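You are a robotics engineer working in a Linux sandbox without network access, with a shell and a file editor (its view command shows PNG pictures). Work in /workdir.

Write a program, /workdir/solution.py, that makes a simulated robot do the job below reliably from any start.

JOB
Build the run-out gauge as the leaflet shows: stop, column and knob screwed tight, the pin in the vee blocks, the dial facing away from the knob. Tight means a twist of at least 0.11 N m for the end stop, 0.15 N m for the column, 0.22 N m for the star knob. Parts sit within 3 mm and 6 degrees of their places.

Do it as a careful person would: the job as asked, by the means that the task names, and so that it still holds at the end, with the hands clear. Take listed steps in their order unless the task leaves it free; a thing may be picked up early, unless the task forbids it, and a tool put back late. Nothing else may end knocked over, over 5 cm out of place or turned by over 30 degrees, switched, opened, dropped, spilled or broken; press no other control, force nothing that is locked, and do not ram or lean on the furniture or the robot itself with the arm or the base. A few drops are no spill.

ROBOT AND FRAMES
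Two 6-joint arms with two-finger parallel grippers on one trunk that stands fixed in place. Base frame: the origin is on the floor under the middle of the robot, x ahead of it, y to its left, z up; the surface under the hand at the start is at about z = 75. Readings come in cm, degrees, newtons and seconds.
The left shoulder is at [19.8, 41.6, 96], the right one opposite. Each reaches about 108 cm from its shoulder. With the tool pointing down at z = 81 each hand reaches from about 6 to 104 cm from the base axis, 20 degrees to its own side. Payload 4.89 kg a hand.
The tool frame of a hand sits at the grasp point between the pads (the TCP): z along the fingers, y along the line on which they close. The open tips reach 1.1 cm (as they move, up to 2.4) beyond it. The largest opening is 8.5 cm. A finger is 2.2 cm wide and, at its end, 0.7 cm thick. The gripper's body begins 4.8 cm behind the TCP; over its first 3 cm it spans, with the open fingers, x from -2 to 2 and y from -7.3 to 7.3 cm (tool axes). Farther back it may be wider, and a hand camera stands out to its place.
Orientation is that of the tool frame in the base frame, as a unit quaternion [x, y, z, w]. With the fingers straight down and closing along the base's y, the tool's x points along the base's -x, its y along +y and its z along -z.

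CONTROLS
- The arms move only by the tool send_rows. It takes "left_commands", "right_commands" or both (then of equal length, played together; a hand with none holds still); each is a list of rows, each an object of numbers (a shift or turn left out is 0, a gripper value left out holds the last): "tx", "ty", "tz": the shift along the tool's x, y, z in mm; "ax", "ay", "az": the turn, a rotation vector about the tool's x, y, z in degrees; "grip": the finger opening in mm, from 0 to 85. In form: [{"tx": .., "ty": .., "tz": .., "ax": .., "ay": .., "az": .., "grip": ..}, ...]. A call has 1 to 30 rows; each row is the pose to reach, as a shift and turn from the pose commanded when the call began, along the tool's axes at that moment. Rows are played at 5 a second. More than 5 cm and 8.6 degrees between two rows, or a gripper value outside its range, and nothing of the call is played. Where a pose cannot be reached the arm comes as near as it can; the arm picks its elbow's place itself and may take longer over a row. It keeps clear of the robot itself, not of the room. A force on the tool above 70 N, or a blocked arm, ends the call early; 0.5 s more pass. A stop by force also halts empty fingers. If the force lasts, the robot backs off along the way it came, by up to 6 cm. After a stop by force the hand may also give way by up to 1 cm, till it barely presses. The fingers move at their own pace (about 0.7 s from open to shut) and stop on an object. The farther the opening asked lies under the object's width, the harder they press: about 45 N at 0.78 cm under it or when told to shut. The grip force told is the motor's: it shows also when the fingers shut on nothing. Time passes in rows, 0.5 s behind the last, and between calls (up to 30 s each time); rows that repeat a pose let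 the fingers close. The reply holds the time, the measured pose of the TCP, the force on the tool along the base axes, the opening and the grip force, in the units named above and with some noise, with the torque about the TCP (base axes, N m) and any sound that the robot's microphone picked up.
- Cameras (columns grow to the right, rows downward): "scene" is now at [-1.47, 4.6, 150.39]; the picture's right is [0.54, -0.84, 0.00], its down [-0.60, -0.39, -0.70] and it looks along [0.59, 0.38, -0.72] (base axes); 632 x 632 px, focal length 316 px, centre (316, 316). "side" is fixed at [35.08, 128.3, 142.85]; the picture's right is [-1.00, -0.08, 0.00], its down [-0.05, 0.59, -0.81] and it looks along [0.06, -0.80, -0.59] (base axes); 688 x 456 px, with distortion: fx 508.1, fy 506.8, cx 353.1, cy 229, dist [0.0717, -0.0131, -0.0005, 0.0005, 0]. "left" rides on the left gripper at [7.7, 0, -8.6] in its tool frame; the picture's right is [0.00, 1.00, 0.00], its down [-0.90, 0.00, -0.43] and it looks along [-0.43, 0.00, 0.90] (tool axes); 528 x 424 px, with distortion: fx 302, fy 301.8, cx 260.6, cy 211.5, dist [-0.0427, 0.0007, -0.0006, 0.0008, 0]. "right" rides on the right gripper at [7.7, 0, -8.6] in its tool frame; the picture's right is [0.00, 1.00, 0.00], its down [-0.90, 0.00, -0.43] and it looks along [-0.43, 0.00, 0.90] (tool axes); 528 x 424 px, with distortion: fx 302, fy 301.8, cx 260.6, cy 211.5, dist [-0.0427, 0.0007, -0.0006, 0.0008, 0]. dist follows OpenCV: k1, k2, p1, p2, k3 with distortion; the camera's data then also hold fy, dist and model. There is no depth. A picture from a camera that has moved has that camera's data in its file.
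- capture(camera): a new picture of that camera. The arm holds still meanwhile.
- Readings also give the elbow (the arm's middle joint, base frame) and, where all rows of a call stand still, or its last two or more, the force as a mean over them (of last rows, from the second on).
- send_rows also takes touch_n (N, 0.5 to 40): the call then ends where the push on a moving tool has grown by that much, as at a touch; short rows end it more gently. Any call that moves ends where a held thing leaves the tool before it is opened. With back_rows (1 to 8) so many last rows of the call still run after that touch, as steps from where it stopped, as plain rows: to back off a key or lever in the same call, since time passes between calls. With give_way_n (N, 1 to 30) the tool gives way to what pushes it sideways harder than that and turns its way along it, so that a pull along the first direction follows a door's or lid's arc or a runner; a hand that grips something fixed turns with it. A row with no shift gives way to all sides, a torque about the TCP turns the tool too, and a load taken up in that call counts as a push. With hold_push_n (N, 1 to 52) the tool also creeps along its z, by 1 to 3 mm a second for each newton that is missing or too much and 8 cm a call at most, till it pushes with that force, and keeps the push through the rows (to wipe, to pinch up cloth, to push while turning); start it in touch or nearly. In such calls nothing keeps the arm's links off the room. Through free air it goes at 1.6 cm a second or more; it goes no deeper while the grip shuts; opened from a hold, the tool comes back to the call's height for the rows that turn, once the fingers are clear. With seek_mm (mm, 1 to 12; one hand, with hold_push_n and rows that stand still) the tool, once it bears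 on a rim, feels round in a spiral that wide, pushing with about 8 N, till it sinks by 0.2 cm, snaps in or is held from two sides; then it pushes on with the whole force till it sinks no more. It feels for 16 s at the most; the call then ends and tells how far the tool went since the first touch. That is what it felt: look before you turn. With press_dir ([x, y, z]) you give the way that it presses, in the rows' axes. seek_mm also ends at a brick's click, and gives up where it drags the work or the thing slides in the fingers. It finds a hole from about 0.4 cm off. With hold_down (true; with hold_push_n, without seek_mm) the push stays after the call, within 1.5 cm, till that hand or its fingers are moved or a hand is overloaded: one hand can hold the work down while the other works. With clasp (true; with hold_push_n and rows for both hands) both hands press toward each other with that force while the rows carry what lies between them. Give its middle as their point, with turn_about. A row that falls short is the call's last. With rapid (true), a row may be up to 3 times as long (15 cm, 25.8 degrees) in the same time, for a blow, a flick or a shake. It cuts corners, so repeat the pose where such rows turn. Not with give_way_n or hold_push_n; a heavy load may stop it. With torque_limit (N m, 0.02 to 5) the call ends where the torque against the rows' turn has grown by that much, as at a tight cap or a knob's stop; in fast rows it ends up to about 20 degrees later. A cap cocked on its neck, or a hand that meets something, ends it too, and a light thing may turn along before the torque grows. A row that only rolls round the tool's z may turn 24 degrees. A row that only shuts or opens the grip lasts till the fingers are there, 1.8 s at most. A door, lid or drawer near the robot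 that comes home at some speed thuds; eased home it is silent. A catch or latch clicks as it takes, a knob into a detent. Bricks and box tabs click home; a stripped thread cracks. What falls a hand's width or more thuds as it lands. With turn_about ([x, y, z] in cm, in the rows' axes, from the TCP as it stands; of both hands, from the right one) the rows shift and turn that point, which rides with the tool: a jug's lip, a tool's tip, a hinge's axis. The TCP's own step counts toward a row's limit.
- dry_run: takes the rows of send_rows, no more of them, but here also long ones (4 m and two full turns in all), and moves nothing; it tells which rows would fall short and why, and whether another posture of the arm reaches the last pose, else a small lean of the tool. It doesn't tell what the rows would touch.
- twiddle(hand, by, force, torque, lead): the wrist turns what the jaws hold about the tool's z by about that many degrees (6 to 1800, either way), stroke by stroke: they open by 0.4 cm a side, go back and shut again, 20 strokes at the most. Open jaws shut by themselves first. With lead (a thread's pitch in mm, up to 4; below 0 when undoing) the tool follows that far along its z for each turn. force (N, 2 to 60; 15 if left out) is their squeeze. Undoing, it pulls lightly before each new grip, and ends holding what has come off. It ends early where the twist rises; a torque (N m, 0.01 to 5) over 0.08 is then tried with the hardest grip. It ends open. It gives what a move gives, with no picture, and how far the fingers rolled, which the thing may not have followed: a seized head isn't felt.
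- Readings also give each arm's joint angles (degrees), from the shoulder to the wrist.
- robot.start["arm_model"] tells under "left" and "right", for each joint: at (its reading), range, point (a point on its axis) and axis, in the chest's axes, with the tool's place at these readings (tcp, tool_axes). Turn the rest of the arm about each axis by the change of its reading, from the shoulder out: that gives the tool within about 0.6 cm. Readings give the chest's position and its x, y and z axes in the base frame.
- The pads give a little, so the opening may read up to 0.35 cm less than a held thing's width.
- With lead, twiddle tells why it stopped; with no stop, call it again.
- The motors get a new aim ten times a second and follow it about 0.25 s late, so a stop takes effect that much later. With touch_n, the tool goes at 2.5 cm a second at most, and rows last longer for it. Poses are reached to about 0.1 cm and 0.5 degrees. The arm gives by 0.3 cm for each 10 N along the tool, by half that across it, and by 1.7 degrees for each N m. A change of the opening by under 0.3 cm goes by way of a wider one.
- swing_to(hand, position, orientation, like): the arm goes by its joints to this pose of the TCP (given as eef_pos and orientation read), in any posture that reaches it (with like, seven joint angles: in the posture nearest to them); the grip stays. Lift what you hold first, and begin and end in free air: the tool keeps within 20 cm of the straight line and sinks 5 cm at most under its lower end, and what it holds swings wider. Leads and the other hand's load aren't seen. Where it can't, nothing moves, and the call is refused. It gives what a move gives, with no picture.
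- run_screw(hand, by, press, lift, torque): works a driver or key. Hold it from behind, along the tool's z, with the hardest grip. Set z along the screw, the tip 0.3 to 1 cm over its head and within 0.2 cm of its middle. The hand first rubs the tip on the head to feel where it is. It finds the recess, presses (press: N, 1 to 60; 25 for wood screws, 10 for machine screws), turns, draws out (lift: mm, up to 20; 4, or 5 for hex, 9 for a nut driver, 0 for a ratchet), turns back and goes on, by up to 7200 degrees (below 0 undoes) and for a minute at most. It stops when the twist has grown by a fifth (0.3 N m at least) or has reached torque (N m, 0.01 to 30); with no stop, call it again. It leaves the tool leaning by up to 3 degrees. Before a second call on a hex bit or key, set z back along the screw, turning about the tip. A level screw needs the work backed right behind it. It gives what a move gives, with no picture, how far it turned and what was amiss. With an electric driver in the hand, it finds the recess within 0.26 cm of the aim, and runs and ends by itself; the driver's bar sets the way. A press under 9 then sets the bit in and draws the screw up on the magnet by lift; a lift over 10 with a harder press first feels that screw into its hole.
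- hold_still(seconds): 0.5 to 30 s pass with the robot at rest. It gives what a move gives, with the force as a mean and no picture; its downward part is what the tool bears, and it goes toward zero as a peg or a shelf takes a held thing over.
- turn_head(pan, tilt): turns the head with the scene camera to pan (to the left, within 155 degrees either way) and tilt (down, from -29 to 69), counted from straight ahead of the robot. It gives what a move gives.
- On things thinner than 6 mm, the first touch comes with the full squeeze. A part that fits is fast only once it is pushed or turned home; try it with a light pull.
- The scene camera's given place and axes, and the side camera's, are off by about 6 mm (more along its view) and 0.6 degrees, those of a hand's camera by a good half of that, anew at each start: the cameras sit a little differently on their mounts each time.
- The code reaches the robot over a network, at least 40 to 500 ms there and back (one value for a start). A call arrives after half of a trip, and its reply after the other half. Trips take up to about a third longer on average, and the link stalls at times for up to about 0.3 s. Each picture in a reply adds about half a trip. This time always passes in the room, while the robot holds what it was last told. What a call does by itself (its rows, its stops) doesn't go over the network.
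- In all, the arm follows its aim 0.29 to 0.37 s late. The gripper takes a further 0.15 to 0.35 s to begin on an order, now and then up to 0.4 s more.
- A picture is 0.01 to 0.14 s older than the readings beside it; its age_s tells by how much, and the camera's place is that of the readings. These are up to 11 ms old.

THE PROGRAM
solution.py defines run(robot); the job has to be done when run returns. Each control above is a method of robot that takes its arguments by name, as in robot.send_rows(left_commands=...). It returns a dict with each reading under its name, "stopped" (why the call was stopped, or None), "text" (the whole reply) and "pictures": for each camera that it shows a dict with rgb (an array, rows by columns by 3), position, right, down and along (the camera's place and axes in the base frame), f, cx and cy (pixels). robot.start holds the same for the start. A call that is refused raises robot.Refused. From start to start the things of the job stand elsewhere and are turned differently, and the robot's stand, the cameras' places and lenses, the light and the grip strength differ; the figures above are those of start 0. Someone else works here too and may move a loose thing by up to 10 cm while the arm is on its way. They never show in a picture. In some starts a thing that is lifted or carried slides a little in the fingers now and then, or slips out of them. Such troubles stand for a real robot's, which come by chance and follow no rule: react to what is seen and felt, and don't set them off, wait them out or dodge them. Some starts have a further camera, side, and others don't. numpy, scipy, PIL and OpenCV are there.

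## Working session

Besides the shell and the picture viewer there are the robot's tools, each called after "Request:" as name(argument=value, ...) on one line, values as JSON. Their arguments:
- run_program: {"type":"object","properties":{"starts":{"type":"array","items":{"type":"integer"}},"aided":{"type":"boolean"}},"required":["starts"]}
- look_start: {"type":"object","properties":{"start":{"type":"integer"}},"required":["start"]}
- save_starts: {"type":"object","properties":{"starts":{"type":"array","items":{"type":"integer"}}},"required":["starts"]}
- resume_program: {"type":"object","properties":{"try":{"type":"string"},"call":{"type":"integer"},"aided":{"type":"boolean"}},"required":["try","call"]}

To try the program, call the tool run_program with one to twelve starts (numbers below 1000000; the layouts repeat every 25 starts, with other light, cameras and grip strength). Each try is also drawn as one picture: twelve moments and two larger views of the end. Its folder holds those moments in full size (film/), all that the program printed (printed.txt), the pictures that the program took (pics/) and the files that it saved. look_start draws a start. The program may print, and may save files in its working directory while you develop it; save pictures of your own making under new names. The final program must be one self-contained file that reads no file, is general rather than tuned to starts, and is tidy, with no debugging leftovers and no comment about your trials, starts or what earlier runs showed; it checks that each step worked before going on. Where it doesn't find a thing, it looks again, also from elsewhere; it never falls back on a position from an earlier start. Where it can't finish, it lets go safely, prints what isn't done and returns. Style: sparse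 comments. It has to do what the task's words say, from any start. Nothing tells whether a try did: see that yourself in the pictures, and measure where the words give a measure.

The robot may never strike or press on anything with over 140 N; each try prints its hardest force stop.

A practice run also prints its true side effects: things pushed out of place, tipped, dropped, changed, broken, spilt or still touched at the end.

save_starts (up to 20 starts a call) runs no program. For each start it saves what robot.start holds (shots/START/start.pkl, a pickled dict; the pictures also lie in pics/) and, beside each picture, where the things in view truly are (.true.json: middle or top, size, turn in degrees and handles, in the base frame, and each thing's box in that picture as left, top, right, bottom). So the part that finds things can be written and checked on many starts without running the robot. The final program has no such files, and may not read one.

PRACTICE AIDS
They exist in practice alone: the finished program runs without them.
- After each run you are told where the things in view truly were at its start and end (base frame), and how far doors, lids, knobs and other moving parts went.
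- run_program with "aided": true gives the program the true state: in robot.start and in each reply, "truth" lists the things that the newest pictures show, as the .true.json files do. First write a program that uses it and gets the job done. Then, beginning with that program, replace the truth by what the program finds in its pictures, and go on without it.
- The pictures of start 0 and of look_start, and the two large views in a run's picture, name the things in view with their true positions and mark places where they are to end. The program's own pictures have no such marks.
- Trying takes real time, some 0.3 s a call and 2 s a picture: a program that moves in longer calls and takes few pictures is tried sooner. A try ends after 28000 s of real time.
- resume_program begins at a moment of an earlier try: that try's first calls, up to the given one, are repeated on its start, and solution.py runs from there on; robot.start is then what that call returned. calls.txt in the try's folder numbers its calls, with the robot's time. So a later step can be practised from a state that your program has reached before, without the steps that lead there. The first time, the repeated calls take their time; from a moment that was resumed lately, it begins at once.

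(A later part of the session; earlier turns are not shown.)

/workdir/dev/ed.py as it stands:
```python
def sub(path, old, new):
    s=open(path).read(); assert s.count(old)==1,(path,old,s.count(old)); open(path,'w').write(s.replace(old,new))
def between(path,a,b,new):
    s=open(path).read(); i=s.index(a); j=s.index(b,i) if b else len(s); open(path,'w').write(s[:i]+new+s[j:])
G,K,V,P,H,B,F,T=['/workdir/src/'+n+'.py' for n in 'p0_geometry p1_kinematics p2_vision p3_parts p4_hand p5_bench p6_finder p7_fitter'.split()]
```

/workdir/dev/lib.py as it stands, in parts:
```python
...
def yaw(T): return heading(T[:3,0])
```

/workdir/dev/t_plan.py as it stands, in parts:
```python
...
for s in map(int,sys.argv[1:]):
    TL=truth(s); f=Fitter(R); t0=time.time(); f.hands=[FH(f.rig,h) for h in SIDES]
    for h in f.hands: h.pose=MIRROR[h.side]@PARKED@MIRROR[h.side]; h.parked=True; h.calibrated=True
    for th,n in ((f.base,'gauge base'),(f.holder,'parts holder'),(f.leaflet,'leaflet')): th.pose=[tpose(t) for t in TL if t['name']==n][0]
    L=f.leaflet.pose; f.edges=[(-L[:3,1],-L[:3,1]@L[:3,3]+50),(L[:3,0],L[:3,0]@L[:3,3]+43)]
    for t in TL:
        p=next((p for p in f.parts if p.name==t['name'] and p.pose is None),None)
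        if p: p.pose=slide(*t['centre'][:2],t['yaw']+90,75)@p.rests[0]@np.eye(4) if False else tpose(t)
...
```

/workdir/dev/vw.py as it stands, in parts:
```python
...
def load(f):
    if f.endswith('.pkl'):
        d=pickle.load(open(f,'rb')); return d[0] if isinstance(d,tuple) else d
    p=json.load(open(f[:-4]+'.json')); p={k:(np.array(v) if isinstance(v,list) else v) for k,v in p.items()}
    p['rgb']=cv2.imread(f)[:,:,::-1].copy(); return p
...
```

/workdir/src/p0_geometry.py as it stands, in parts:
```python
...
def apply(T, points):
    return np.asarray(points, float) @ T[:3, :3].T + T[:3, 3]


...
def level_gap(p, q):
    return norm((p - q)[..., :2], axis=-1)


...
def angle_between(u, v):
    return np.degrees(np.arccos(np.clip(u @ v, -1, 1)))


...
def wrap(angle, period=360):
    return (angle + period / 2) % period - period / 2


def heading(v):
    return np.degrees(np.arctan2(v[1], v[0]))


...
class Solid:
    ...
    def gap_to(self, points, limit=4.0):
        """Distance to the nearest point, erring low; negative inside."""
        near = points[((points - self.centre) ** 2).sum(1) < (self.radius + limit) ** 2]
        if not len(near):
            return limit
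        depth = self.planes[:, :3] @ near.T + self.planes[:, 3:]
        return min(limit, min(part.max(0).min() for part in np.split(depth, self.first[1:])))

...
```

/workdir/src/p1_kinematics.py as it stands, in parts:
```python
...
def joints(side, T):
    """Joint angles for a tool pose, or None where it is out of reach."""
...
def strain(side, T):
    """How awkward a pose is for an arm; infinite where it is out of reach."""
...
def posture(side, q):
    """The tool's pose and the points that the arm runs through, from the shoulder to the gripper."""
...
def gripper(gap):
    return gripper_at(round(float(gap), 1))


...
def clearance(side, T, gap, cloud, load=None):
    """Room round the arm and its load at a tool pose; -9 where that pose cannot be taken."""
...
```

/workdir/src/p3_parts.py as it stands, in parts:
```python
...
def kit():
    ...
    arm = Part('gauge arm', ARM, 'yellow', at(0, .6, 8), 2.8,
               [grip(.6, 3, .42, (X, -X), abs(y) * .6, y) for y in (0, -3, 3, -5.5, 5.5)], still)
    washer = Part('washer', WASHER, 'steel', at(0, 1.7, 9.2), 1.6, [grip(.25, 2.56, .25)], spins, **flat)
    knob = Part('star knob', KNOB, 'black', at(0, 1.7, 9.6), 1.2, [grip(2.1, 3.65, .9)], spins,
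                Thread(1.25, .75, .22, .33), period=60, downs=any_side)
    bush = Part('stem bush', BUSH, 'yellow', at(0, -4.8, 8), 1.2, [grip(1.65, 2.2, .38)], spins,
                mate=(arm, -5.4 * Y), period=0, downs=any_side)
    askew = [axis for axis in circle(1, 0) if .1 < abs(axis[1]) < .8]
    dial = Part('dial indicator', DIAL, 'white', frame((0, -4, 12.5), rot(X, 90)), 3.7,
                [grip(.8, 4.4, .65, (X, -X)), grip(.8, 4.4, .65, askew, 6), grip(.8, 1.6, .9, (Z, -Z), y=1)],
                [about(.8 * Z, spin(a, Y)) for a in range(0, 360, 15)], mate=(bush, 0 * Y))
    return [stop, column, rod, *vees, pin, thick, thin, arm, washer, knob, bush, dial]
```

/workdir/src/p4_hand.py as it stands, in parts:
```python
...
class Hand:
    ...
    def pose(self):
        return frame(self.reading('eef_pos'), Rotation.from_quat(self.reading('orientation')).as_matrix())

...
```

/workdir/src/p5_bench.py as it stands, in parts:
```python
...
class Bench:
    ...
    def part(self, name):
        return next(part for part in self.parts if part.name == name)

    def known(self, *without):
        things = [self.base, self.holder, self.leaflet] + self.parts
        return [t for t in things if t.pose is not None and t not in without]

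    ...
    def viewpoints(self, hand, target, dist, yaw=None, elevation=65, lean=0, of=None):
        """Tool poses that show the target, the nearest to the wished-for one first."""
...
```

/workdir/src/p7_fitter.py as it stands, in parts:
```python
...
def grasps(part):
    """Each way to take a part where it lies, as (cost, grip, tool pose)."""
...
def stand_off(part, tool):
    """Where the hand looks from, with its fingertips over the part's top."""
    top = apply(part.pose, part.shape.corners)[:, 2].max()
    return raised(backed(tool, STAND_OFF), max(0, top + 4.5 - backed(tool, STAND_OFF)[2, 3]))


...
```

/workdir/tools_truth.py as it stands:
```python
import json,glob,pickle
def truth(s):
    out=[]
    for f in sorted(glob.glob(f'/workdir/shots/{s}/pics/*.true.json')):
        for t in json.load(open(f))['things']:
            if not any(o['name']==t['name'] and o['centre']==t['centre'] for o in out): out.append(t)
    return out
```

```bash
cd /workdir && python3 - <<'EOF'
exec(open('/workdir/dev/lib.py').read())
names=set(t['name'] for t in truth(1))
for s in range(25):
    m=names-set(t['name'] for t in truth(s))
    if m or len(truth(s))<16: print(s,m,len(truth(s)))
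EOF
python3 - <<'EOF'
exec(open('/workdir/dev/ed.py').read())
sub('/workdir/dev/t_plan.py',"    TL=truth(s); f=","""    TL=truth(s)
    for x in glob.glob(f'runs/*_start{s}/truth.pkl'):
        for t in pickle.load(open(x,'rb')):
            if not any(o['name']==t['name'] and norm(np.subtract(o['centre'],t['centre']))<1 for o in TL): TL.append(t)
    if not any(t['name']=='leaflet' for t in TL): print(s,'no leaflet'); continue
    f=""")
EOF
(timeout 560 python3 dev/t_plan.py 0 3 4 6 7 8 9 > /tmp/a.txt 2>&1 & timeout 560 python3 dev/t_plan.py 24 21 20 18 17 13 11 > /tmp/b.txt 2>&1; wait); cat /tmp/a.txt /tmp/b.txt
```

```text
0 {'leaflet'} 15
3 {'leaflet'} 15
4 {'leaflet'} 16
5 {'leaflet'} 16
8 {'leaflet'} 16
10 {'leaflet'} 15
12 {'leaflet'} 16
14 {'leaflet'} 15
16 {'leaflet'} 15
21 {'leaflet'} 15
22 {'leaflet'} 15
24 {'leaflet'} 15
/workdir/src/p7_fitter.py:82: RuntimeWarning: invalid value encountered in scalar subtract
  extra, target = self.placing(hand, pick, grip, grasp, targets, entry, others, best - cost)
0 column:l g0 15>15 | vee:l g0 15>15 | vee:l g0 15>15 | thick:l g0 15>15 | dial:l g1 30>61 turn75 39s
3 stop:l g0 30>30 | vee:l g1 0>0 | pin:l g0 15>15 | arm:l RELAY g3 30>30 | dial:r g0 45>45 turn90 62s
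4 no leaflet
6 column:l g0 15>15 | vee:l g0 15>15 | vee:l g1 0>0 | pin:l g0 15>15 | dial:l g0 30>60 turn0 20s
7 vee:l g0 15>15 | vee:l g1 0>0 | pin:l g0 15>15 | knob:l g0 15>15 | bush:l g0 15>15 | dial:r g0 45>45 turn90 45s
8 vee:l g0 15>15 | vee:l g1 0>0 | dial:NOPLAN 59s
9 stop:l g0 15>15 | vee:l g0 15>15 | vee:l g1 0>0 | arm:l g0 30>30 | dial:l g0 45>45 turn75 25s
/workdir/src/p7_fitter.py:82: RuntimeWarning: invalid value encountered in scalar subtract
  extra, target = self.placing(hand, pick, grip, grasp, targets, entry, others, best - cost)
24 column:l g0 15>15 | vee:l RELAY g0 0>0 | vee:r g0 15>15 | vee:l RELAY g0 30>30 | vee:r g1 0>0 | pin:r g0 15>15 | arm:r g1 0>0 | dial:r g1 45>52 turn75 55s
21 no leaflet
20 stop:l g0 15>15 | vee:l g0 15>15 | vee:l g1 0>0 | pin:l g0 15>15 | arm:l g0 30>30 | dial:r g0 45>45 turn75 36s
18 column:l g0 30>30 | vee:r g0 15>15 | vee:l g1 0>0 | dial:r RELAY g0 0>0 | dial:r g1 30>61 turn29 44s
17 vee:l g0 15>15 | vee:l g1 0>0 | arm:l g4 0>0 | dial:l g0 45>45 turn0 31s
13 column:r g0 30>30 | vee:r g0 15>15 | vee:l g1 0>0 | arm:l g4 0>0 | dial:r g0 30>60 turn14 35s
11 NOVIEW0 | NOVIEW1 | vee:r g0 15>15 | NOPARK | vee:l g1 0>0 | arm:r g0 30>30 | dial:r RELAY g0 0>0 | dial:r g0 30>60 turn75 99s
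```

```bash
cd /workdir && cat > dev/t_x.py <<'EOF'
src=open('/workdir/dev/t_plan.py').read()
sys_argv=None
import sys; sys.argv=['x','11']
exec(src[:src.index("    keep=[")])
print(h.side, L[:3,3], yaw(L))
for t in f.known(f.leaflet): t.pose=None
cloud=f.cloud()
for k,(x,y) in enumerate(SURVEY[:2]):
    for _,T in zip(range(2),f.viewpoints(h,apply(L,[x,y,0]),38,yaw=heading(L[:3,1])-x/2*(y>-30),lean=8)):
        qa,qb=joints(h.side,h.pose),joints(h.side,T); print(T[:3,3],qa,qb)
        print([round(clearance(h.side,posture(h.side,q)[0],8.5,cloud),1) for q in np.linspace(qa,qb,12)])
sys.argv=['x','8']
exec(src[:src.index("    keep=[")])
p=f.part('dial indicator'); print(apply(inv(L),p.pose[:3,3]),wrap(yaw(p.pose)-yaw(L)),p.pose[2,3], level_gap(p.pose[:3,3],f.hands[0].root), level_gap(p.pose[:3,3],f.hands[1].root))
others=f.cloud(p); own=apply(p.pose,p.shape.cloud); o=[]
for h in f.hands:
  for c,g,T in grasps(p):
    if np.isfinite(strain(h.side,T)): o.append((round(clearance(h.side,T,g.width+SPARE,others),2),round(clearance(h.side,stand_off(p,T),g.width+SPARE,others),2),round(gripper(g.width+SPARE).gap_to(apply(inv(T),own)),2),h.side,round(angle_between(T[:3,2],-Z)),round(wrap(heading(T[:3,2])-yaw(L))),round(T[2,0],1)))
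for x in sorted(o)[::-1][:10]: print(*x)
EOF
python3 dev/t_x.py
```

```text
right [ 93.6 -31.9  75. ] -141.0
[ 80.65  15.43 100.24] [-118.8    -5.5    95.65   90.15   90.    -18.8 ] [31.07 65.37 14.63 96.29 96.49 21.14]
[4.0, 4.0, 4.0, 4.0, 4.0, np.float64(-2.2), np.float64(-3.6), np.float64(-5.2), np.float64(3.8), 4.0, 4.0, 4.0]
[76.39 18.97 97.8 ] [-118.8    -5.5    95.65   90.15   90.    -18.8 ] [ 37.37  58.76  34.62 114.11 108.49  39.96]
[4.0, 4.0, 4.0, 4.0, 4.0, np.float64(-4.4), np.float64(-5.6), np.float64(-1.2), np.float64(2.9), 4.0, 4.0, 4.0]
[ 63.2    5.64 101.92] [-118.8    -5.5    95.65   90.15   90.    -18.8 ] [31.86 35.14 62.2  98.28 97.44 82.8 ]
[4.0, 4.0, 4.0, 4.0, 4.0, np.float64(-1.2), np.float64(1.1), 4.0, 4.0, 4.0, 4.0, 4.0]
[ 64.83   6.63 101.92] [-118.8    -5.5    95.65   90.15   90.    -18.8 ] [31.85 39.38 54.66 93.01 97.43 97.92]
[4.0, 4.0, 4.0, 4.0, 4.0, np.float64(-2.6), np.float64(-0.3), 4.0, 4.0, 4.0, 4.0, 4.0]
[18.61 -3.4   0.3 ] 32.0 75.3 71.36594522963361 91.0027518932228
-0.36 1.07 0.7 right 45 152 0.7
-0.36 1.07 0.7 right 45 152 -0.7
-0.36 1.07 0.7 left 45 152 0.7
-0.36 1.07 0.7 left 45 152 -0.7
-0.52 1.32 0.7 right 45 137 0.7
-0.52 1.32 0.7 right 45 137 -0.7
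-0.52 1.32 0.7 left 45 137 0.7
-0.52 1.32 0.7 left 45 137 -0.7
-0.66 1.44 0.7 left 60 152 0.9
-0.71 1.51 0.7 right 45 122 -0.7
```

```bash
cd /workdir && ls -la . src dev && wc -l src/*.py && cat build.py && cat src/p0_geometry.py src/p1_kinematics.py
```

```text
.:
total 88
drwxr-xr-x  9 agent agent  4096 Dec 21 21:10 .
drwxr-xr-x 22 root  root   4096 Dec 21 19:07 ..
drwx------  3 agent agent  4096 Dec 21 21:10 .config
-rw-r--r--  1 agent agent   243 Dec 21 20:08 build.py
drwxr-xr-x  2 agent agent  4096 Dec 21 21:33 dev
drwxr-xr-x  2 agent agent  4096 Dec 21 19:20 pics
-rw-r--r--  1 agent agent  1377 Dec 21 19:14 plot_layouts.py
drwxr-xr-x 19 agent agent  4096 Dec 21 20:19 runs
drwxr-xr-x 27 agent agent  4096 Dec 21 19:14 shots
-rw-r--r--  1 agent agent 38822 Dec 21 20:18 solution.py
drwxr-xr-x  2 agent agent  4096 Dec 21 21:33 src
drwxr-xr-x  3 agent agent  4096 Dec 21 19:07 start0
-rw-r--r--  1 agent agent   285 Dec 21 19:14 tools_truth.py

dev:
total 120
drwxr-xr-x 2 agent agent 4096 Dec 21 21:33 .
drwxr-xr-x 9 agent agent 4096 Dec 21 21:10 ..
-rw-r--r-- 1 agent agent  278 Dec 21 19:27 cal5L.pkl
-rw-r--r-- 1 agent agent  675 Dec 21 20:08 collect1.py
-rw-r--r-- 1 agent agent 1588 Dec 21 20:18 collect2.py
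-rw-r--r-- 1 agent agent  419 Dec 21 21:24 ed.py
-rw-r--r-- 1 agent agent 4805 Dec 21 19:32 exp0.py
-rw-r--r-- 1 agent agent 4126 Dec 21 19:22 kin0.py
-rw-r--r-- 1 agent agent 1260 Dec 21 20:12 lib.py
-rw-r--r-- 1 agent agent 1842 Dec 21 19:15 lib0.py
-rw-r--r-- 1 agent agent 1081 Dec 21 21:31 t_base.py
-rw-r--r-- 1 agent agent 1026 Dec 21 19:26 t_cal.py
-rw-r--r-- 1 agent agent 1340 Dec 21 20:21 t_cal2.py
-rw-r--r-- 1 agent agent 1829 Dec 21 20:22 t_cal3.py
-rw-r--r-- 1 agent agent 1555 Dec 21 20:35 t_col.py
-rw-r--r-- 1 agent agent 1494 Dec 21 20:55 t_dial.py
-rw-r--r-- 1 agent agent 1873 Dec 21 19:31 t_geo.py
-rw-r--r-- 1 agent agent 1097 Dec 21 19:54 t_leaf.py
-rw-r--r-- 1 agent agent  800 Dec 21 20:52 t_pin.py
-rw-r--r-- 1 agent agent 3261 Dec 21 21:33 t_plan.py
-rw-r--r-- 1 agent agent  568 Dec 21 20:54 t_reach.py
-rw-r--r-- 1 agent agent 1203 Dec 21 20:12 t_scene.py
-rw-r--r-- 1 agent agent  690 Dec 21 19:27 t_side.py
-rw-r--r-- 1 agent agent 1964 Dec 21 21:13 t_survey.py
-rw-r--r-- 1 agent agent 1229 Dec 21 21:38 t_x.py
-rw-r--r-- 1 agent agent 6630 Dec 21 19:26 vis0.py
-rw-r--r-- 1 agent agent 2137 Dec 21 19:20 vw.py

src:
total 100
drwxr-xr-x 2 agent agent  4096 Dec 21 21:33 .
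drwxr-xr-x 9 agent agent  4096 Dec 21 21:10 ..
-rw-r--r-- 1 agent agent  5480 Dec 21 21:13 p0_geometry.py
-rw-r--r-- 1 agent agent  8291 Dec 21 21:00 p1_kinematics.py
-rw-r--r-- 1 agent agent 18555 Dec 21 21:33 p2_vision.py
-rw-r--r-- 1 agent agent  6968 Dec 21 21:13 p3_parts.py
-rw-r--r-- 1 agent agent  3261 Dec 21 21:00 p4_hand.py
-rw-r--r-- 1 agent agent  4546 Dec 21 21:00 p5_bench.py
-rw-r--r-- 1 agent agent  9613 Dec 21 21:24 p6_finder.py
-rw-r--r-- 1 agent agent 19938 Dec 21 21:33 p7_fitter.py
  181 src/p0_geometry.py
  186 src/p1_kinematics.py
  339 src/p2_vision.py
  132 src/p3_parts.py
   87 src/p4_hand.py
   96 src/p5_bench.py
  189 src/p6_finder.py
  418 src/p7_fitter.py
 1628 total
import sys,glob
parts=sorted(glob.glob('/workdir/src/p*.py'))
src=''.join(open(p).read() for p in parts)
for extra in sys.argv[1:]: src+='\n\n'+open(extra).read()
open('/workdir/solution.py','w').write(src)
print(len(src.split('\n')),'lines')
"""Builds the run-out gauge. Lengths are in cm, angles in degrees, poses are 4 x 4 matrices."""
from collections import namedtuple
from functools import lru_cache
from itertools import chain, product

import cv2
import numpy as np
from numpy.linalg import inv, norm
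from scipy.spatial import ConvexHull, cKDTree
from scipy.spatial.transform import Rotation

X, Y, Z = np.eye(3)
TABLE = 75.0


class Trouble(Exception):
    """A step did not go as planned."""


# ---------------------------------------------------------------- geometry

def rot(axis, angle=1.0):
    return cv2.Rodrigues(np.asarray(axis, float) * np.radians(angle))[0]


def rotvec(R):
    return Rotation.from_matrix(R).as_rotvec(degrees=True)


def unit(v):
    return v / (norm(v, axis=-1, keepdims=True) + 1e-12)


def frame(p=(0, 0, 0), R=np.eye(3)):
    T = np.eye(4)
    T[:3, :3], T[:3, 3] = R, p
    return T


def spin(angle, axis=Z):
    return frame(R=rot(axis, angle))


def nudge(v):
    return frame(v[:3], rot(v[3:]))


def slide(x, y, yaw, z=0.0):
    return frame((x, y, z), rot(Z, yaw))


def apply(T, points):
    return np.asarray(points, float) @ T[:3, :3].T + T[:3, 3]


def shifted(T, shift):
    return frame(T[:3, 3] + shift, T[:3, :3])


def about(point, motion):
    """The motion taken about a point, along the axes that the point is given in."""
    return frame(point) @ motion @ frame(-np.asarray(point))


def blend(a, b, share):
    turn = rot(rotvec(a[:3, :3].T @ b[:3, :3]), share)
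    return frame(a[:3, 3] + (b[:3, 3] - a[:3, 3]) * share, a[:3, :3] @ turn)


def raised(T, height):
    return shifted(T, height * Z)


def backed(T, length):
    return T @ frame(-length * Z)


def level_gap(p, q):
    return norm((p - q)[..., :2], axis=-1)


def distance(a, b):
    return norm(a[:3, 3] - b[:3, 3])


def angle_between(u, v):
    return np.degrees(np.arccos(np.clip(u @ v, -1, 1)))


def turn_between(a, b):
    return np.degrees(np.arccos(np.clip(((a[:3, :3] * b[:3, :3]).sum() - 1) / 2, -1, 1)))


def wrap(angle, period=360):
    return (angle + period / 2) % period - period / 2


def heading(v):
    return np.degrees(np.arctan2(v[1], v[0]))


def aligning(u, v):
    """The least rotation that takes the direction u to v."""
    return rot(unit(np.cross(u, v)), angle_between(u, v))


def pointing_down(yaw, pitch=0.0):
    """Tool axes with the camera behind the fingers, which lean by pitch toward the heading yaw."""
    return rot(Z, yaw) @ rot(-Y, pitch) @ np.diag([-1.0, 1.0, -1.0])


def box(x0, x1, y0, y1, z0, z1):
    return np.array(list(product((x0, x1), (y0, y1), (z0, z1))), float)


def circle(r, z, x=0.0, y=0.0, n=24):
    a = np.arange(n) * 2 * np.pi / n
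    return np.c_[x + r * np.cos(a), y + r * np.sin(a), np.full(n, z)]


def oblong(x, y, width, length, z):
    return np.array([(x + i * width / 2, y + j * length / 2, z) for i, j in ((-1, -1), (1, -1), (1, 1), (-1, 1))])


def cylinder(r, z0, z1, bevel=0.0, x=0.0, y=0.0, n=24):
    rings = [(r - bevel, z0), (r, z0 + bevel), (r, z1 - bevel), (r - bevel, z1)] if bevel else [(r, z0), (r, z1)]
    return np.vstack([circle(a, z, x, y, n) for a, z in rings])


def disc(centre, radius, step):
    """Grid points within a circle, at the table's height."""
    ticks = np.arange(-(radius // step), radius // step + 1) * step
    grid = np.array(list(product(ticks, ticks, [0.0])))
    return grid[norm(grid, axis=1) <= radius] + [centre[0], centre[1], TABLE]


def ramp(value, low, high):
    return np.clip((value - low) / (high - low), 0, 1)


class Solid:
    """A union of convex pieces."""

    def __init__(self, pieces):
        self.pieces = pieces
        self.hulls = [ConvexHull(p) for p in pieces]
        planes = [np.unique(h.equations.round(5), axis=0) for h in self.hulls]
        self.first = np.cumsum([0] + [len(p) for p in planes[:-1]])
        self.planes = np.vstack(planes)
        self.corners = np.vstack(pieces)
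        self.centre = (self.corners.min(0) + self.corners.max(0)) / 2
        self.radius = norm(self.corners - self.centre, axis=1).max()

    def gap_to(self, points, limit=4.0):
        """Distance to the nearest point, erring low; negative inside."""
        near = points[((points - self.centre) ** 2).sum(1) < (self.radius + limit) ** 2]
        if not len(near):
            return limit
        depth = self.planes[:, :3] @ near.T + self.planes[:, 3:]
        return min(limit, min(part.max(0).min() for part in np.split(depth, self.first[1:])))

    def lowest(self, T):
        return apply(T, self.corners)[:, 2].min()

    def hides(self, points, eye, shrink=0.03):
        a = points @ self.planes[:, :3].T + self.planes[:, 3] + shrink
        b = self.planes[:, :3] @ eye + self.planes[:, 3] + shrink
        t = a / (a - b + 1e-12)
        enter = np.maximum.reduceat(np.where(a > 0, np.where(b > 0, 2, t), 0), self.first, axis=1)
        leave = np.minimum.reduceat(np.where((b > 0) & (a <= 0), t, 1), self.first, axis=1)
        return (enter < leave).any(1)

    def surface(self, pitch):
        points = []
        for hull in self.hulls:
            for a, b, c in hull.points[hull.simplices]:
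                n = int(max(norm(b - a), norm(c - a), norm(c - b)) / pitch * 1.5) + 1
                u, v = np.triu_indices(n + 1)
                points.append(a + np.outer(u, b - a) / n + np.outer(v - u, c - a) / n)
        points = np.vstack(points)
        return points[np.unique(np.round(points / pitch), axis=0, return_index=True)[1]]


# ---------------------------------------------------------------- the robot's body

SIDES = ('left', 'right')
MIRROR = {'left': np.diag([1.0, -1.0, 1.0, 1.0]), 'right': np.eye(4)}
ROOT = np.array([6.0, -42.0, 96.0])
UPPER, FORE, OFFSET, WRIST, HAND = 42.5, 39.2, 13.4, 10.0, 24.2
LIMITS = np.array([[-165, 165], [-90, 108], [14, 158], [-60, 268], [15, 165], [-168, 168]])
OPEN = 8.5
LENS = np.array([7.7, 0.0, -8.6])
LENS_PITCH = 25.5


def root_of(side):
    return apply(MIRROR[side], ROOT)


def joints(side, T):
    """Joint angles for a tool pose, or None where it is out of reach."""
    T = MIRROR[side] @ T @ MIRROR[side]
    x, t = T[:3, 0], T[:3, 2]
    wrist = T[:3, 3] - HAND * t - ROOT
    radius = np.hypot(*wrist[:2])
    if radius <= OFFSET + 1:
        return None
    pan = np.arctan2(wrist[1], wrist[0]) - np.arcsin(OFFSET / radius)
    u, v = np.array([np.cos(pan), np.sin(pan), 0]), np.array([-np.sin(pan), np.cos(pan), 0])
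    w = unit(t @ u * Z - t[2] * u)
    out, up = (wrist - WRIST * w) @ u, (wrist - WRIST * w)[2]
    c = (out * out + up * up - UPPER ** 2 - FORE ** 2) / (2 * UPPER * FORE)
    if abs(c) > 1:
        return None
    elbow = np.arccos(c)
    lift = np.arctan2(out, up) - np.arctan2(FORE * np.sin(elbow), UPPER + FORE * c)
    q = np.degrees([pan, lift, elbow, lift + elbow - np.arctan2(-w[2], w @ u), np.arccos(np.clip(t @ v, -1, 1)),
                    np.arctan2(T[:3, 1] @ w, -x @ w)])
    return q


def in_range(q):
    return q is not None and bool(((q > LIMITS[:, 0]) & (q < LIMITS[:, 1])).all())


def strain(side, T):
    """How awkward a pose is for an arm; infinite where it is out of reach."""
    q = joints(side, T)
    if not in_range(q):
        return np.inf
    slack = np.minimum(q - LIMITS[:, 0], LIMITS[:, 1] - q)
    return 3 * (ramp(slack, 22, 0) ** 2).sum() + abs(q[5]) / 150 + (angle_between(T[:3, 2], -Z) / 25) ** 2


def posture(side, q):
    """The tool's pose and the points that the arm runs through, from the shoulder to the gripper."""
    pan, lift, elbow, bend, swing, roll = np.radians(q)
    u, v = np.array([np.cos(pan), np.sin(pan), 0]), np.array([-np.sin(pan), np.cos(pan), 0])
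    dip = lift + elbow - bend
    w = np.cos(dip) * u - np.sin(dip) * Z
    t = (-np.sin(dip) * u - np.cos(dip) * Z) * np.sin(swing) + v * np.cos(swing)
    x = -w * np.cos(roll) - np.cross(t, w) * np.sin(roll)
    links = ROOT + np.cumsum([OFFSET * v, UPPER * (np.sin(lift) * u + np.cos(lift) * Z), -OFFSET * v,
                              FORE * (np.sin(lift + elbow) * u + np.cos(lift + elbow) * Z),
                              OFFSET * v, WRIST * w, (HAND - 14) * t], axis=0)
    T = frame(links[-1] + 14 * t, np.c_[x, np.cross(t, x), t])
    return MIRROR[side] @ T @ MIRROR[side], apply(MIRROR[side], links)


def tip_reach(gap):
    """How far the fingertips stand beyond the TCP at this opening."""
    return 2.42 - 5.715 * (1 - np.sqrt(1 - ((gap - 1.15) / 11.43) ** 2))


def finger_pieces(gap):
    e, g, pieces = tip_reach(gap), gap / 2, []
    for s in (1, -1):
        pieces.append(np.r_[box(-1.1, 1.1, s * g, s * (g + .7), e - 3.8, e),
                            box(-.9, .9, s * g, s * (g + 1.35), e - 3.8, e - .6)])
        pieces.append(np.r_[box(-1.4, 1.4, s * g, s * (g + 1.4), e - 3.8, e - 3.7),
                            box(-1.7, 1.7, s * (g - .1), s * (g + 3.3), e - 5, e - 4.3),
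                            box(-2, 2, s * .6, s * (6.4 + .23 * g), -9.5, -6.9 - .3 * g)])
    return pieces + [box(-2, 2, -3, 3, -9, -4.8)]


@lru_cache(None)
def gripper_at(gap):
    body = [cylinder(4.3, -16, -8, n=8), box(2, 10.4, -1.8, 1.8, -12.4, -8), box(-6, -2, -2.1, 2.1, -12.8, -8.2)]
    return Solid(finger_pieces(gap) + body)


def gripper(gap):
    return gripper_at(round(float(gap), 1))


TRUNK = Solid([box(-11, 17.5, -55.5, 55.5, 76, 80.3), cylinder(5, 80, 156, x=-7, n=8)]
              + [cylinder(8, 80, 104, x=6, y=y, n=12) for y in (42, -42)]).surface(2.0)


def segment_gap(points, a, b):
    share = np.clip((points - a) @ (b - a) / ((b - a) @ (b - a)), 0, 1)
    return np.sqrt(((points - a - np.outer(share, b - a)) ** 2).sum(1).min())


def clearance(side, T, gap, cloud, load=None):
    """Room round the arm and its load at a tool pose; -9 where that pose cannot be taken."""
    q = joints(side, T)
    if not in_range(q):
        return -9.0
    hand, links, to_tool = gripper(gap), posture(side, q)[1], inv(T)
    if hand.lowest(T) < TABLE + .05 or links[:, 2].min() < TABLE + 8:
        return -9.0
    room = hand.gap_to(apply(to_tool, np.r_[cloud, TRUNK]))
    upper_arm = links[0] + np.outer(np.linspace(-.1, .8, 12), links[1] - links[0])
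    room = min(room, hand.gap_to(apply(to_tool, upper_arm), 12) - 6.5)
    tall = cloud[cloud[:, 2] > links[2:, 2].min() - 11]
    if len(tall):
        room = min(room, min(segment_gap(tall, a, b) for a, b in zip(links[2:], links[3:])) - 7)
    if load:
        shape, grasp = load
        room = min(room, shape.gap_to(apply(inv(T @ grasp), cloud)), shape.lowest(T @ grasp) - TABLE)
    return room


def straight(a, b, step, turn=8.0):
    n = int(max(1, np.ceil(distance(a, b) / step), np.ceil(turn_between(a, b) / turn)))
    return [blend(a, b, k / n) for k in range(1, n + 1)]


def paced(path, step, turn):
    """The path as rows of even length, without its first pose."""
    effort = np.cumsum([0] + [max(distance(a, b) / step, turn_between(a, b) / turn, 1e-6)
                              for a, b in zip(path, path[1:])])
    marks = np.linspace(0, effort[-1], int(np.ceil(effort[-1])) + 1)[1:]
    places = np.interp(marks, effort, np.arange(len(path))).clip(0, len(path) - 1.000001)
    return [blend(path[int(p)], path[int(p) + 1], p % 1) for p in places]


def leg(side, start, goal, room, margin):
    """Stretches from start to goal that keep as low as the things below allow, or None."""
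    qa, qb = joints(side, start), joints(side, goal)
    if qa is None or not in_range(qb):
        return None
    n = int(max(2, (abs(qb - qa) / [1.4, 1.4, 2.5, 4, 4, 7]).max()))
    path = [posture(side, q)[0] for q in np.linspace(qa, qb, n + 1)]
    run = np.cumsum([0] + [distance(a, b) + turn_between(a, b) / 8 for a, b in zip(path, path[1:])])
    ends = room(start), room(goal)
    needs = np.minimum(margin, np.minimum(max(ends[0], 0) + run / 2, ends[1] + (run[-1] - run) / 2)) - .05
    heights = np.linspace(start[2, 3], goal[2, 3], n + 1)
    for k in range(1, n):
        while room(raised(path[k], heights[k] - path[k][2, 3])) < needs[k]:
            heights[k] += 1.5
            if heights[k] > TABLE + 48:
                return None
    heights = (heights[None] - abs(run[None] - run[:, None]) * .8).max(1)
    path = [raised(T, z - T[2, 3]) for T, z in zip(path, heights)]
    up, down = [start] + straight(start, path[0], 1.5), [path[-1]] + straight(path[-1], goal, 1.5)
    checks = [(T, needs[0]) for T in up[2:]] + list(zip(path[1:], needs[1:])) + [(T, needs[-1]) for T in down]
    if any(room(T) < need - .4 for T, need in checks):
        return None
    return [part for part in (up, path, down) if part is path or distance(part[0], part[-1]) > .05]


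def route(side, start, goal, room, margin=2.0):
    """Stretches that lead from start to goal, if need be backing out and swinging round nearer the shoulder."""
    def drawn_in(T):
        out = unit((T[:3, 3] - root_of(side)) * [1, 1, 0])
        return frame(root_of(side) + 58 * out + 15 * Z, pointing_down(heading(out)))

    def way_out(T, length):
        way = [T] + straight(T, backed(T, length), 1.5)
        return way if length == 0 or all(room(P) > min(room(T), margin) - .4 for P in way[1:]) else None

    for detour, back_start, back_goal in product((False, True), (0, 7, 15), (0, 7, 15)):
        out, into = way_out(start, back_start), way_out(goal, back_goal)
        if out is None or into is None:
            continue
        stops = [out[-1]] + ([drawn_in(start), drawn_in(goal)] if detour else []) + [into[-1]]
        way = [out] if back_start else []
        for a, b in zip(stops, stops[1:]):
            stretches = leg(side, a, b, room, margin)
            if stretches is None:
                break
            way += stretches
        else:
            return way + ([into[::-1]] if back_goal else [])
    return None
```

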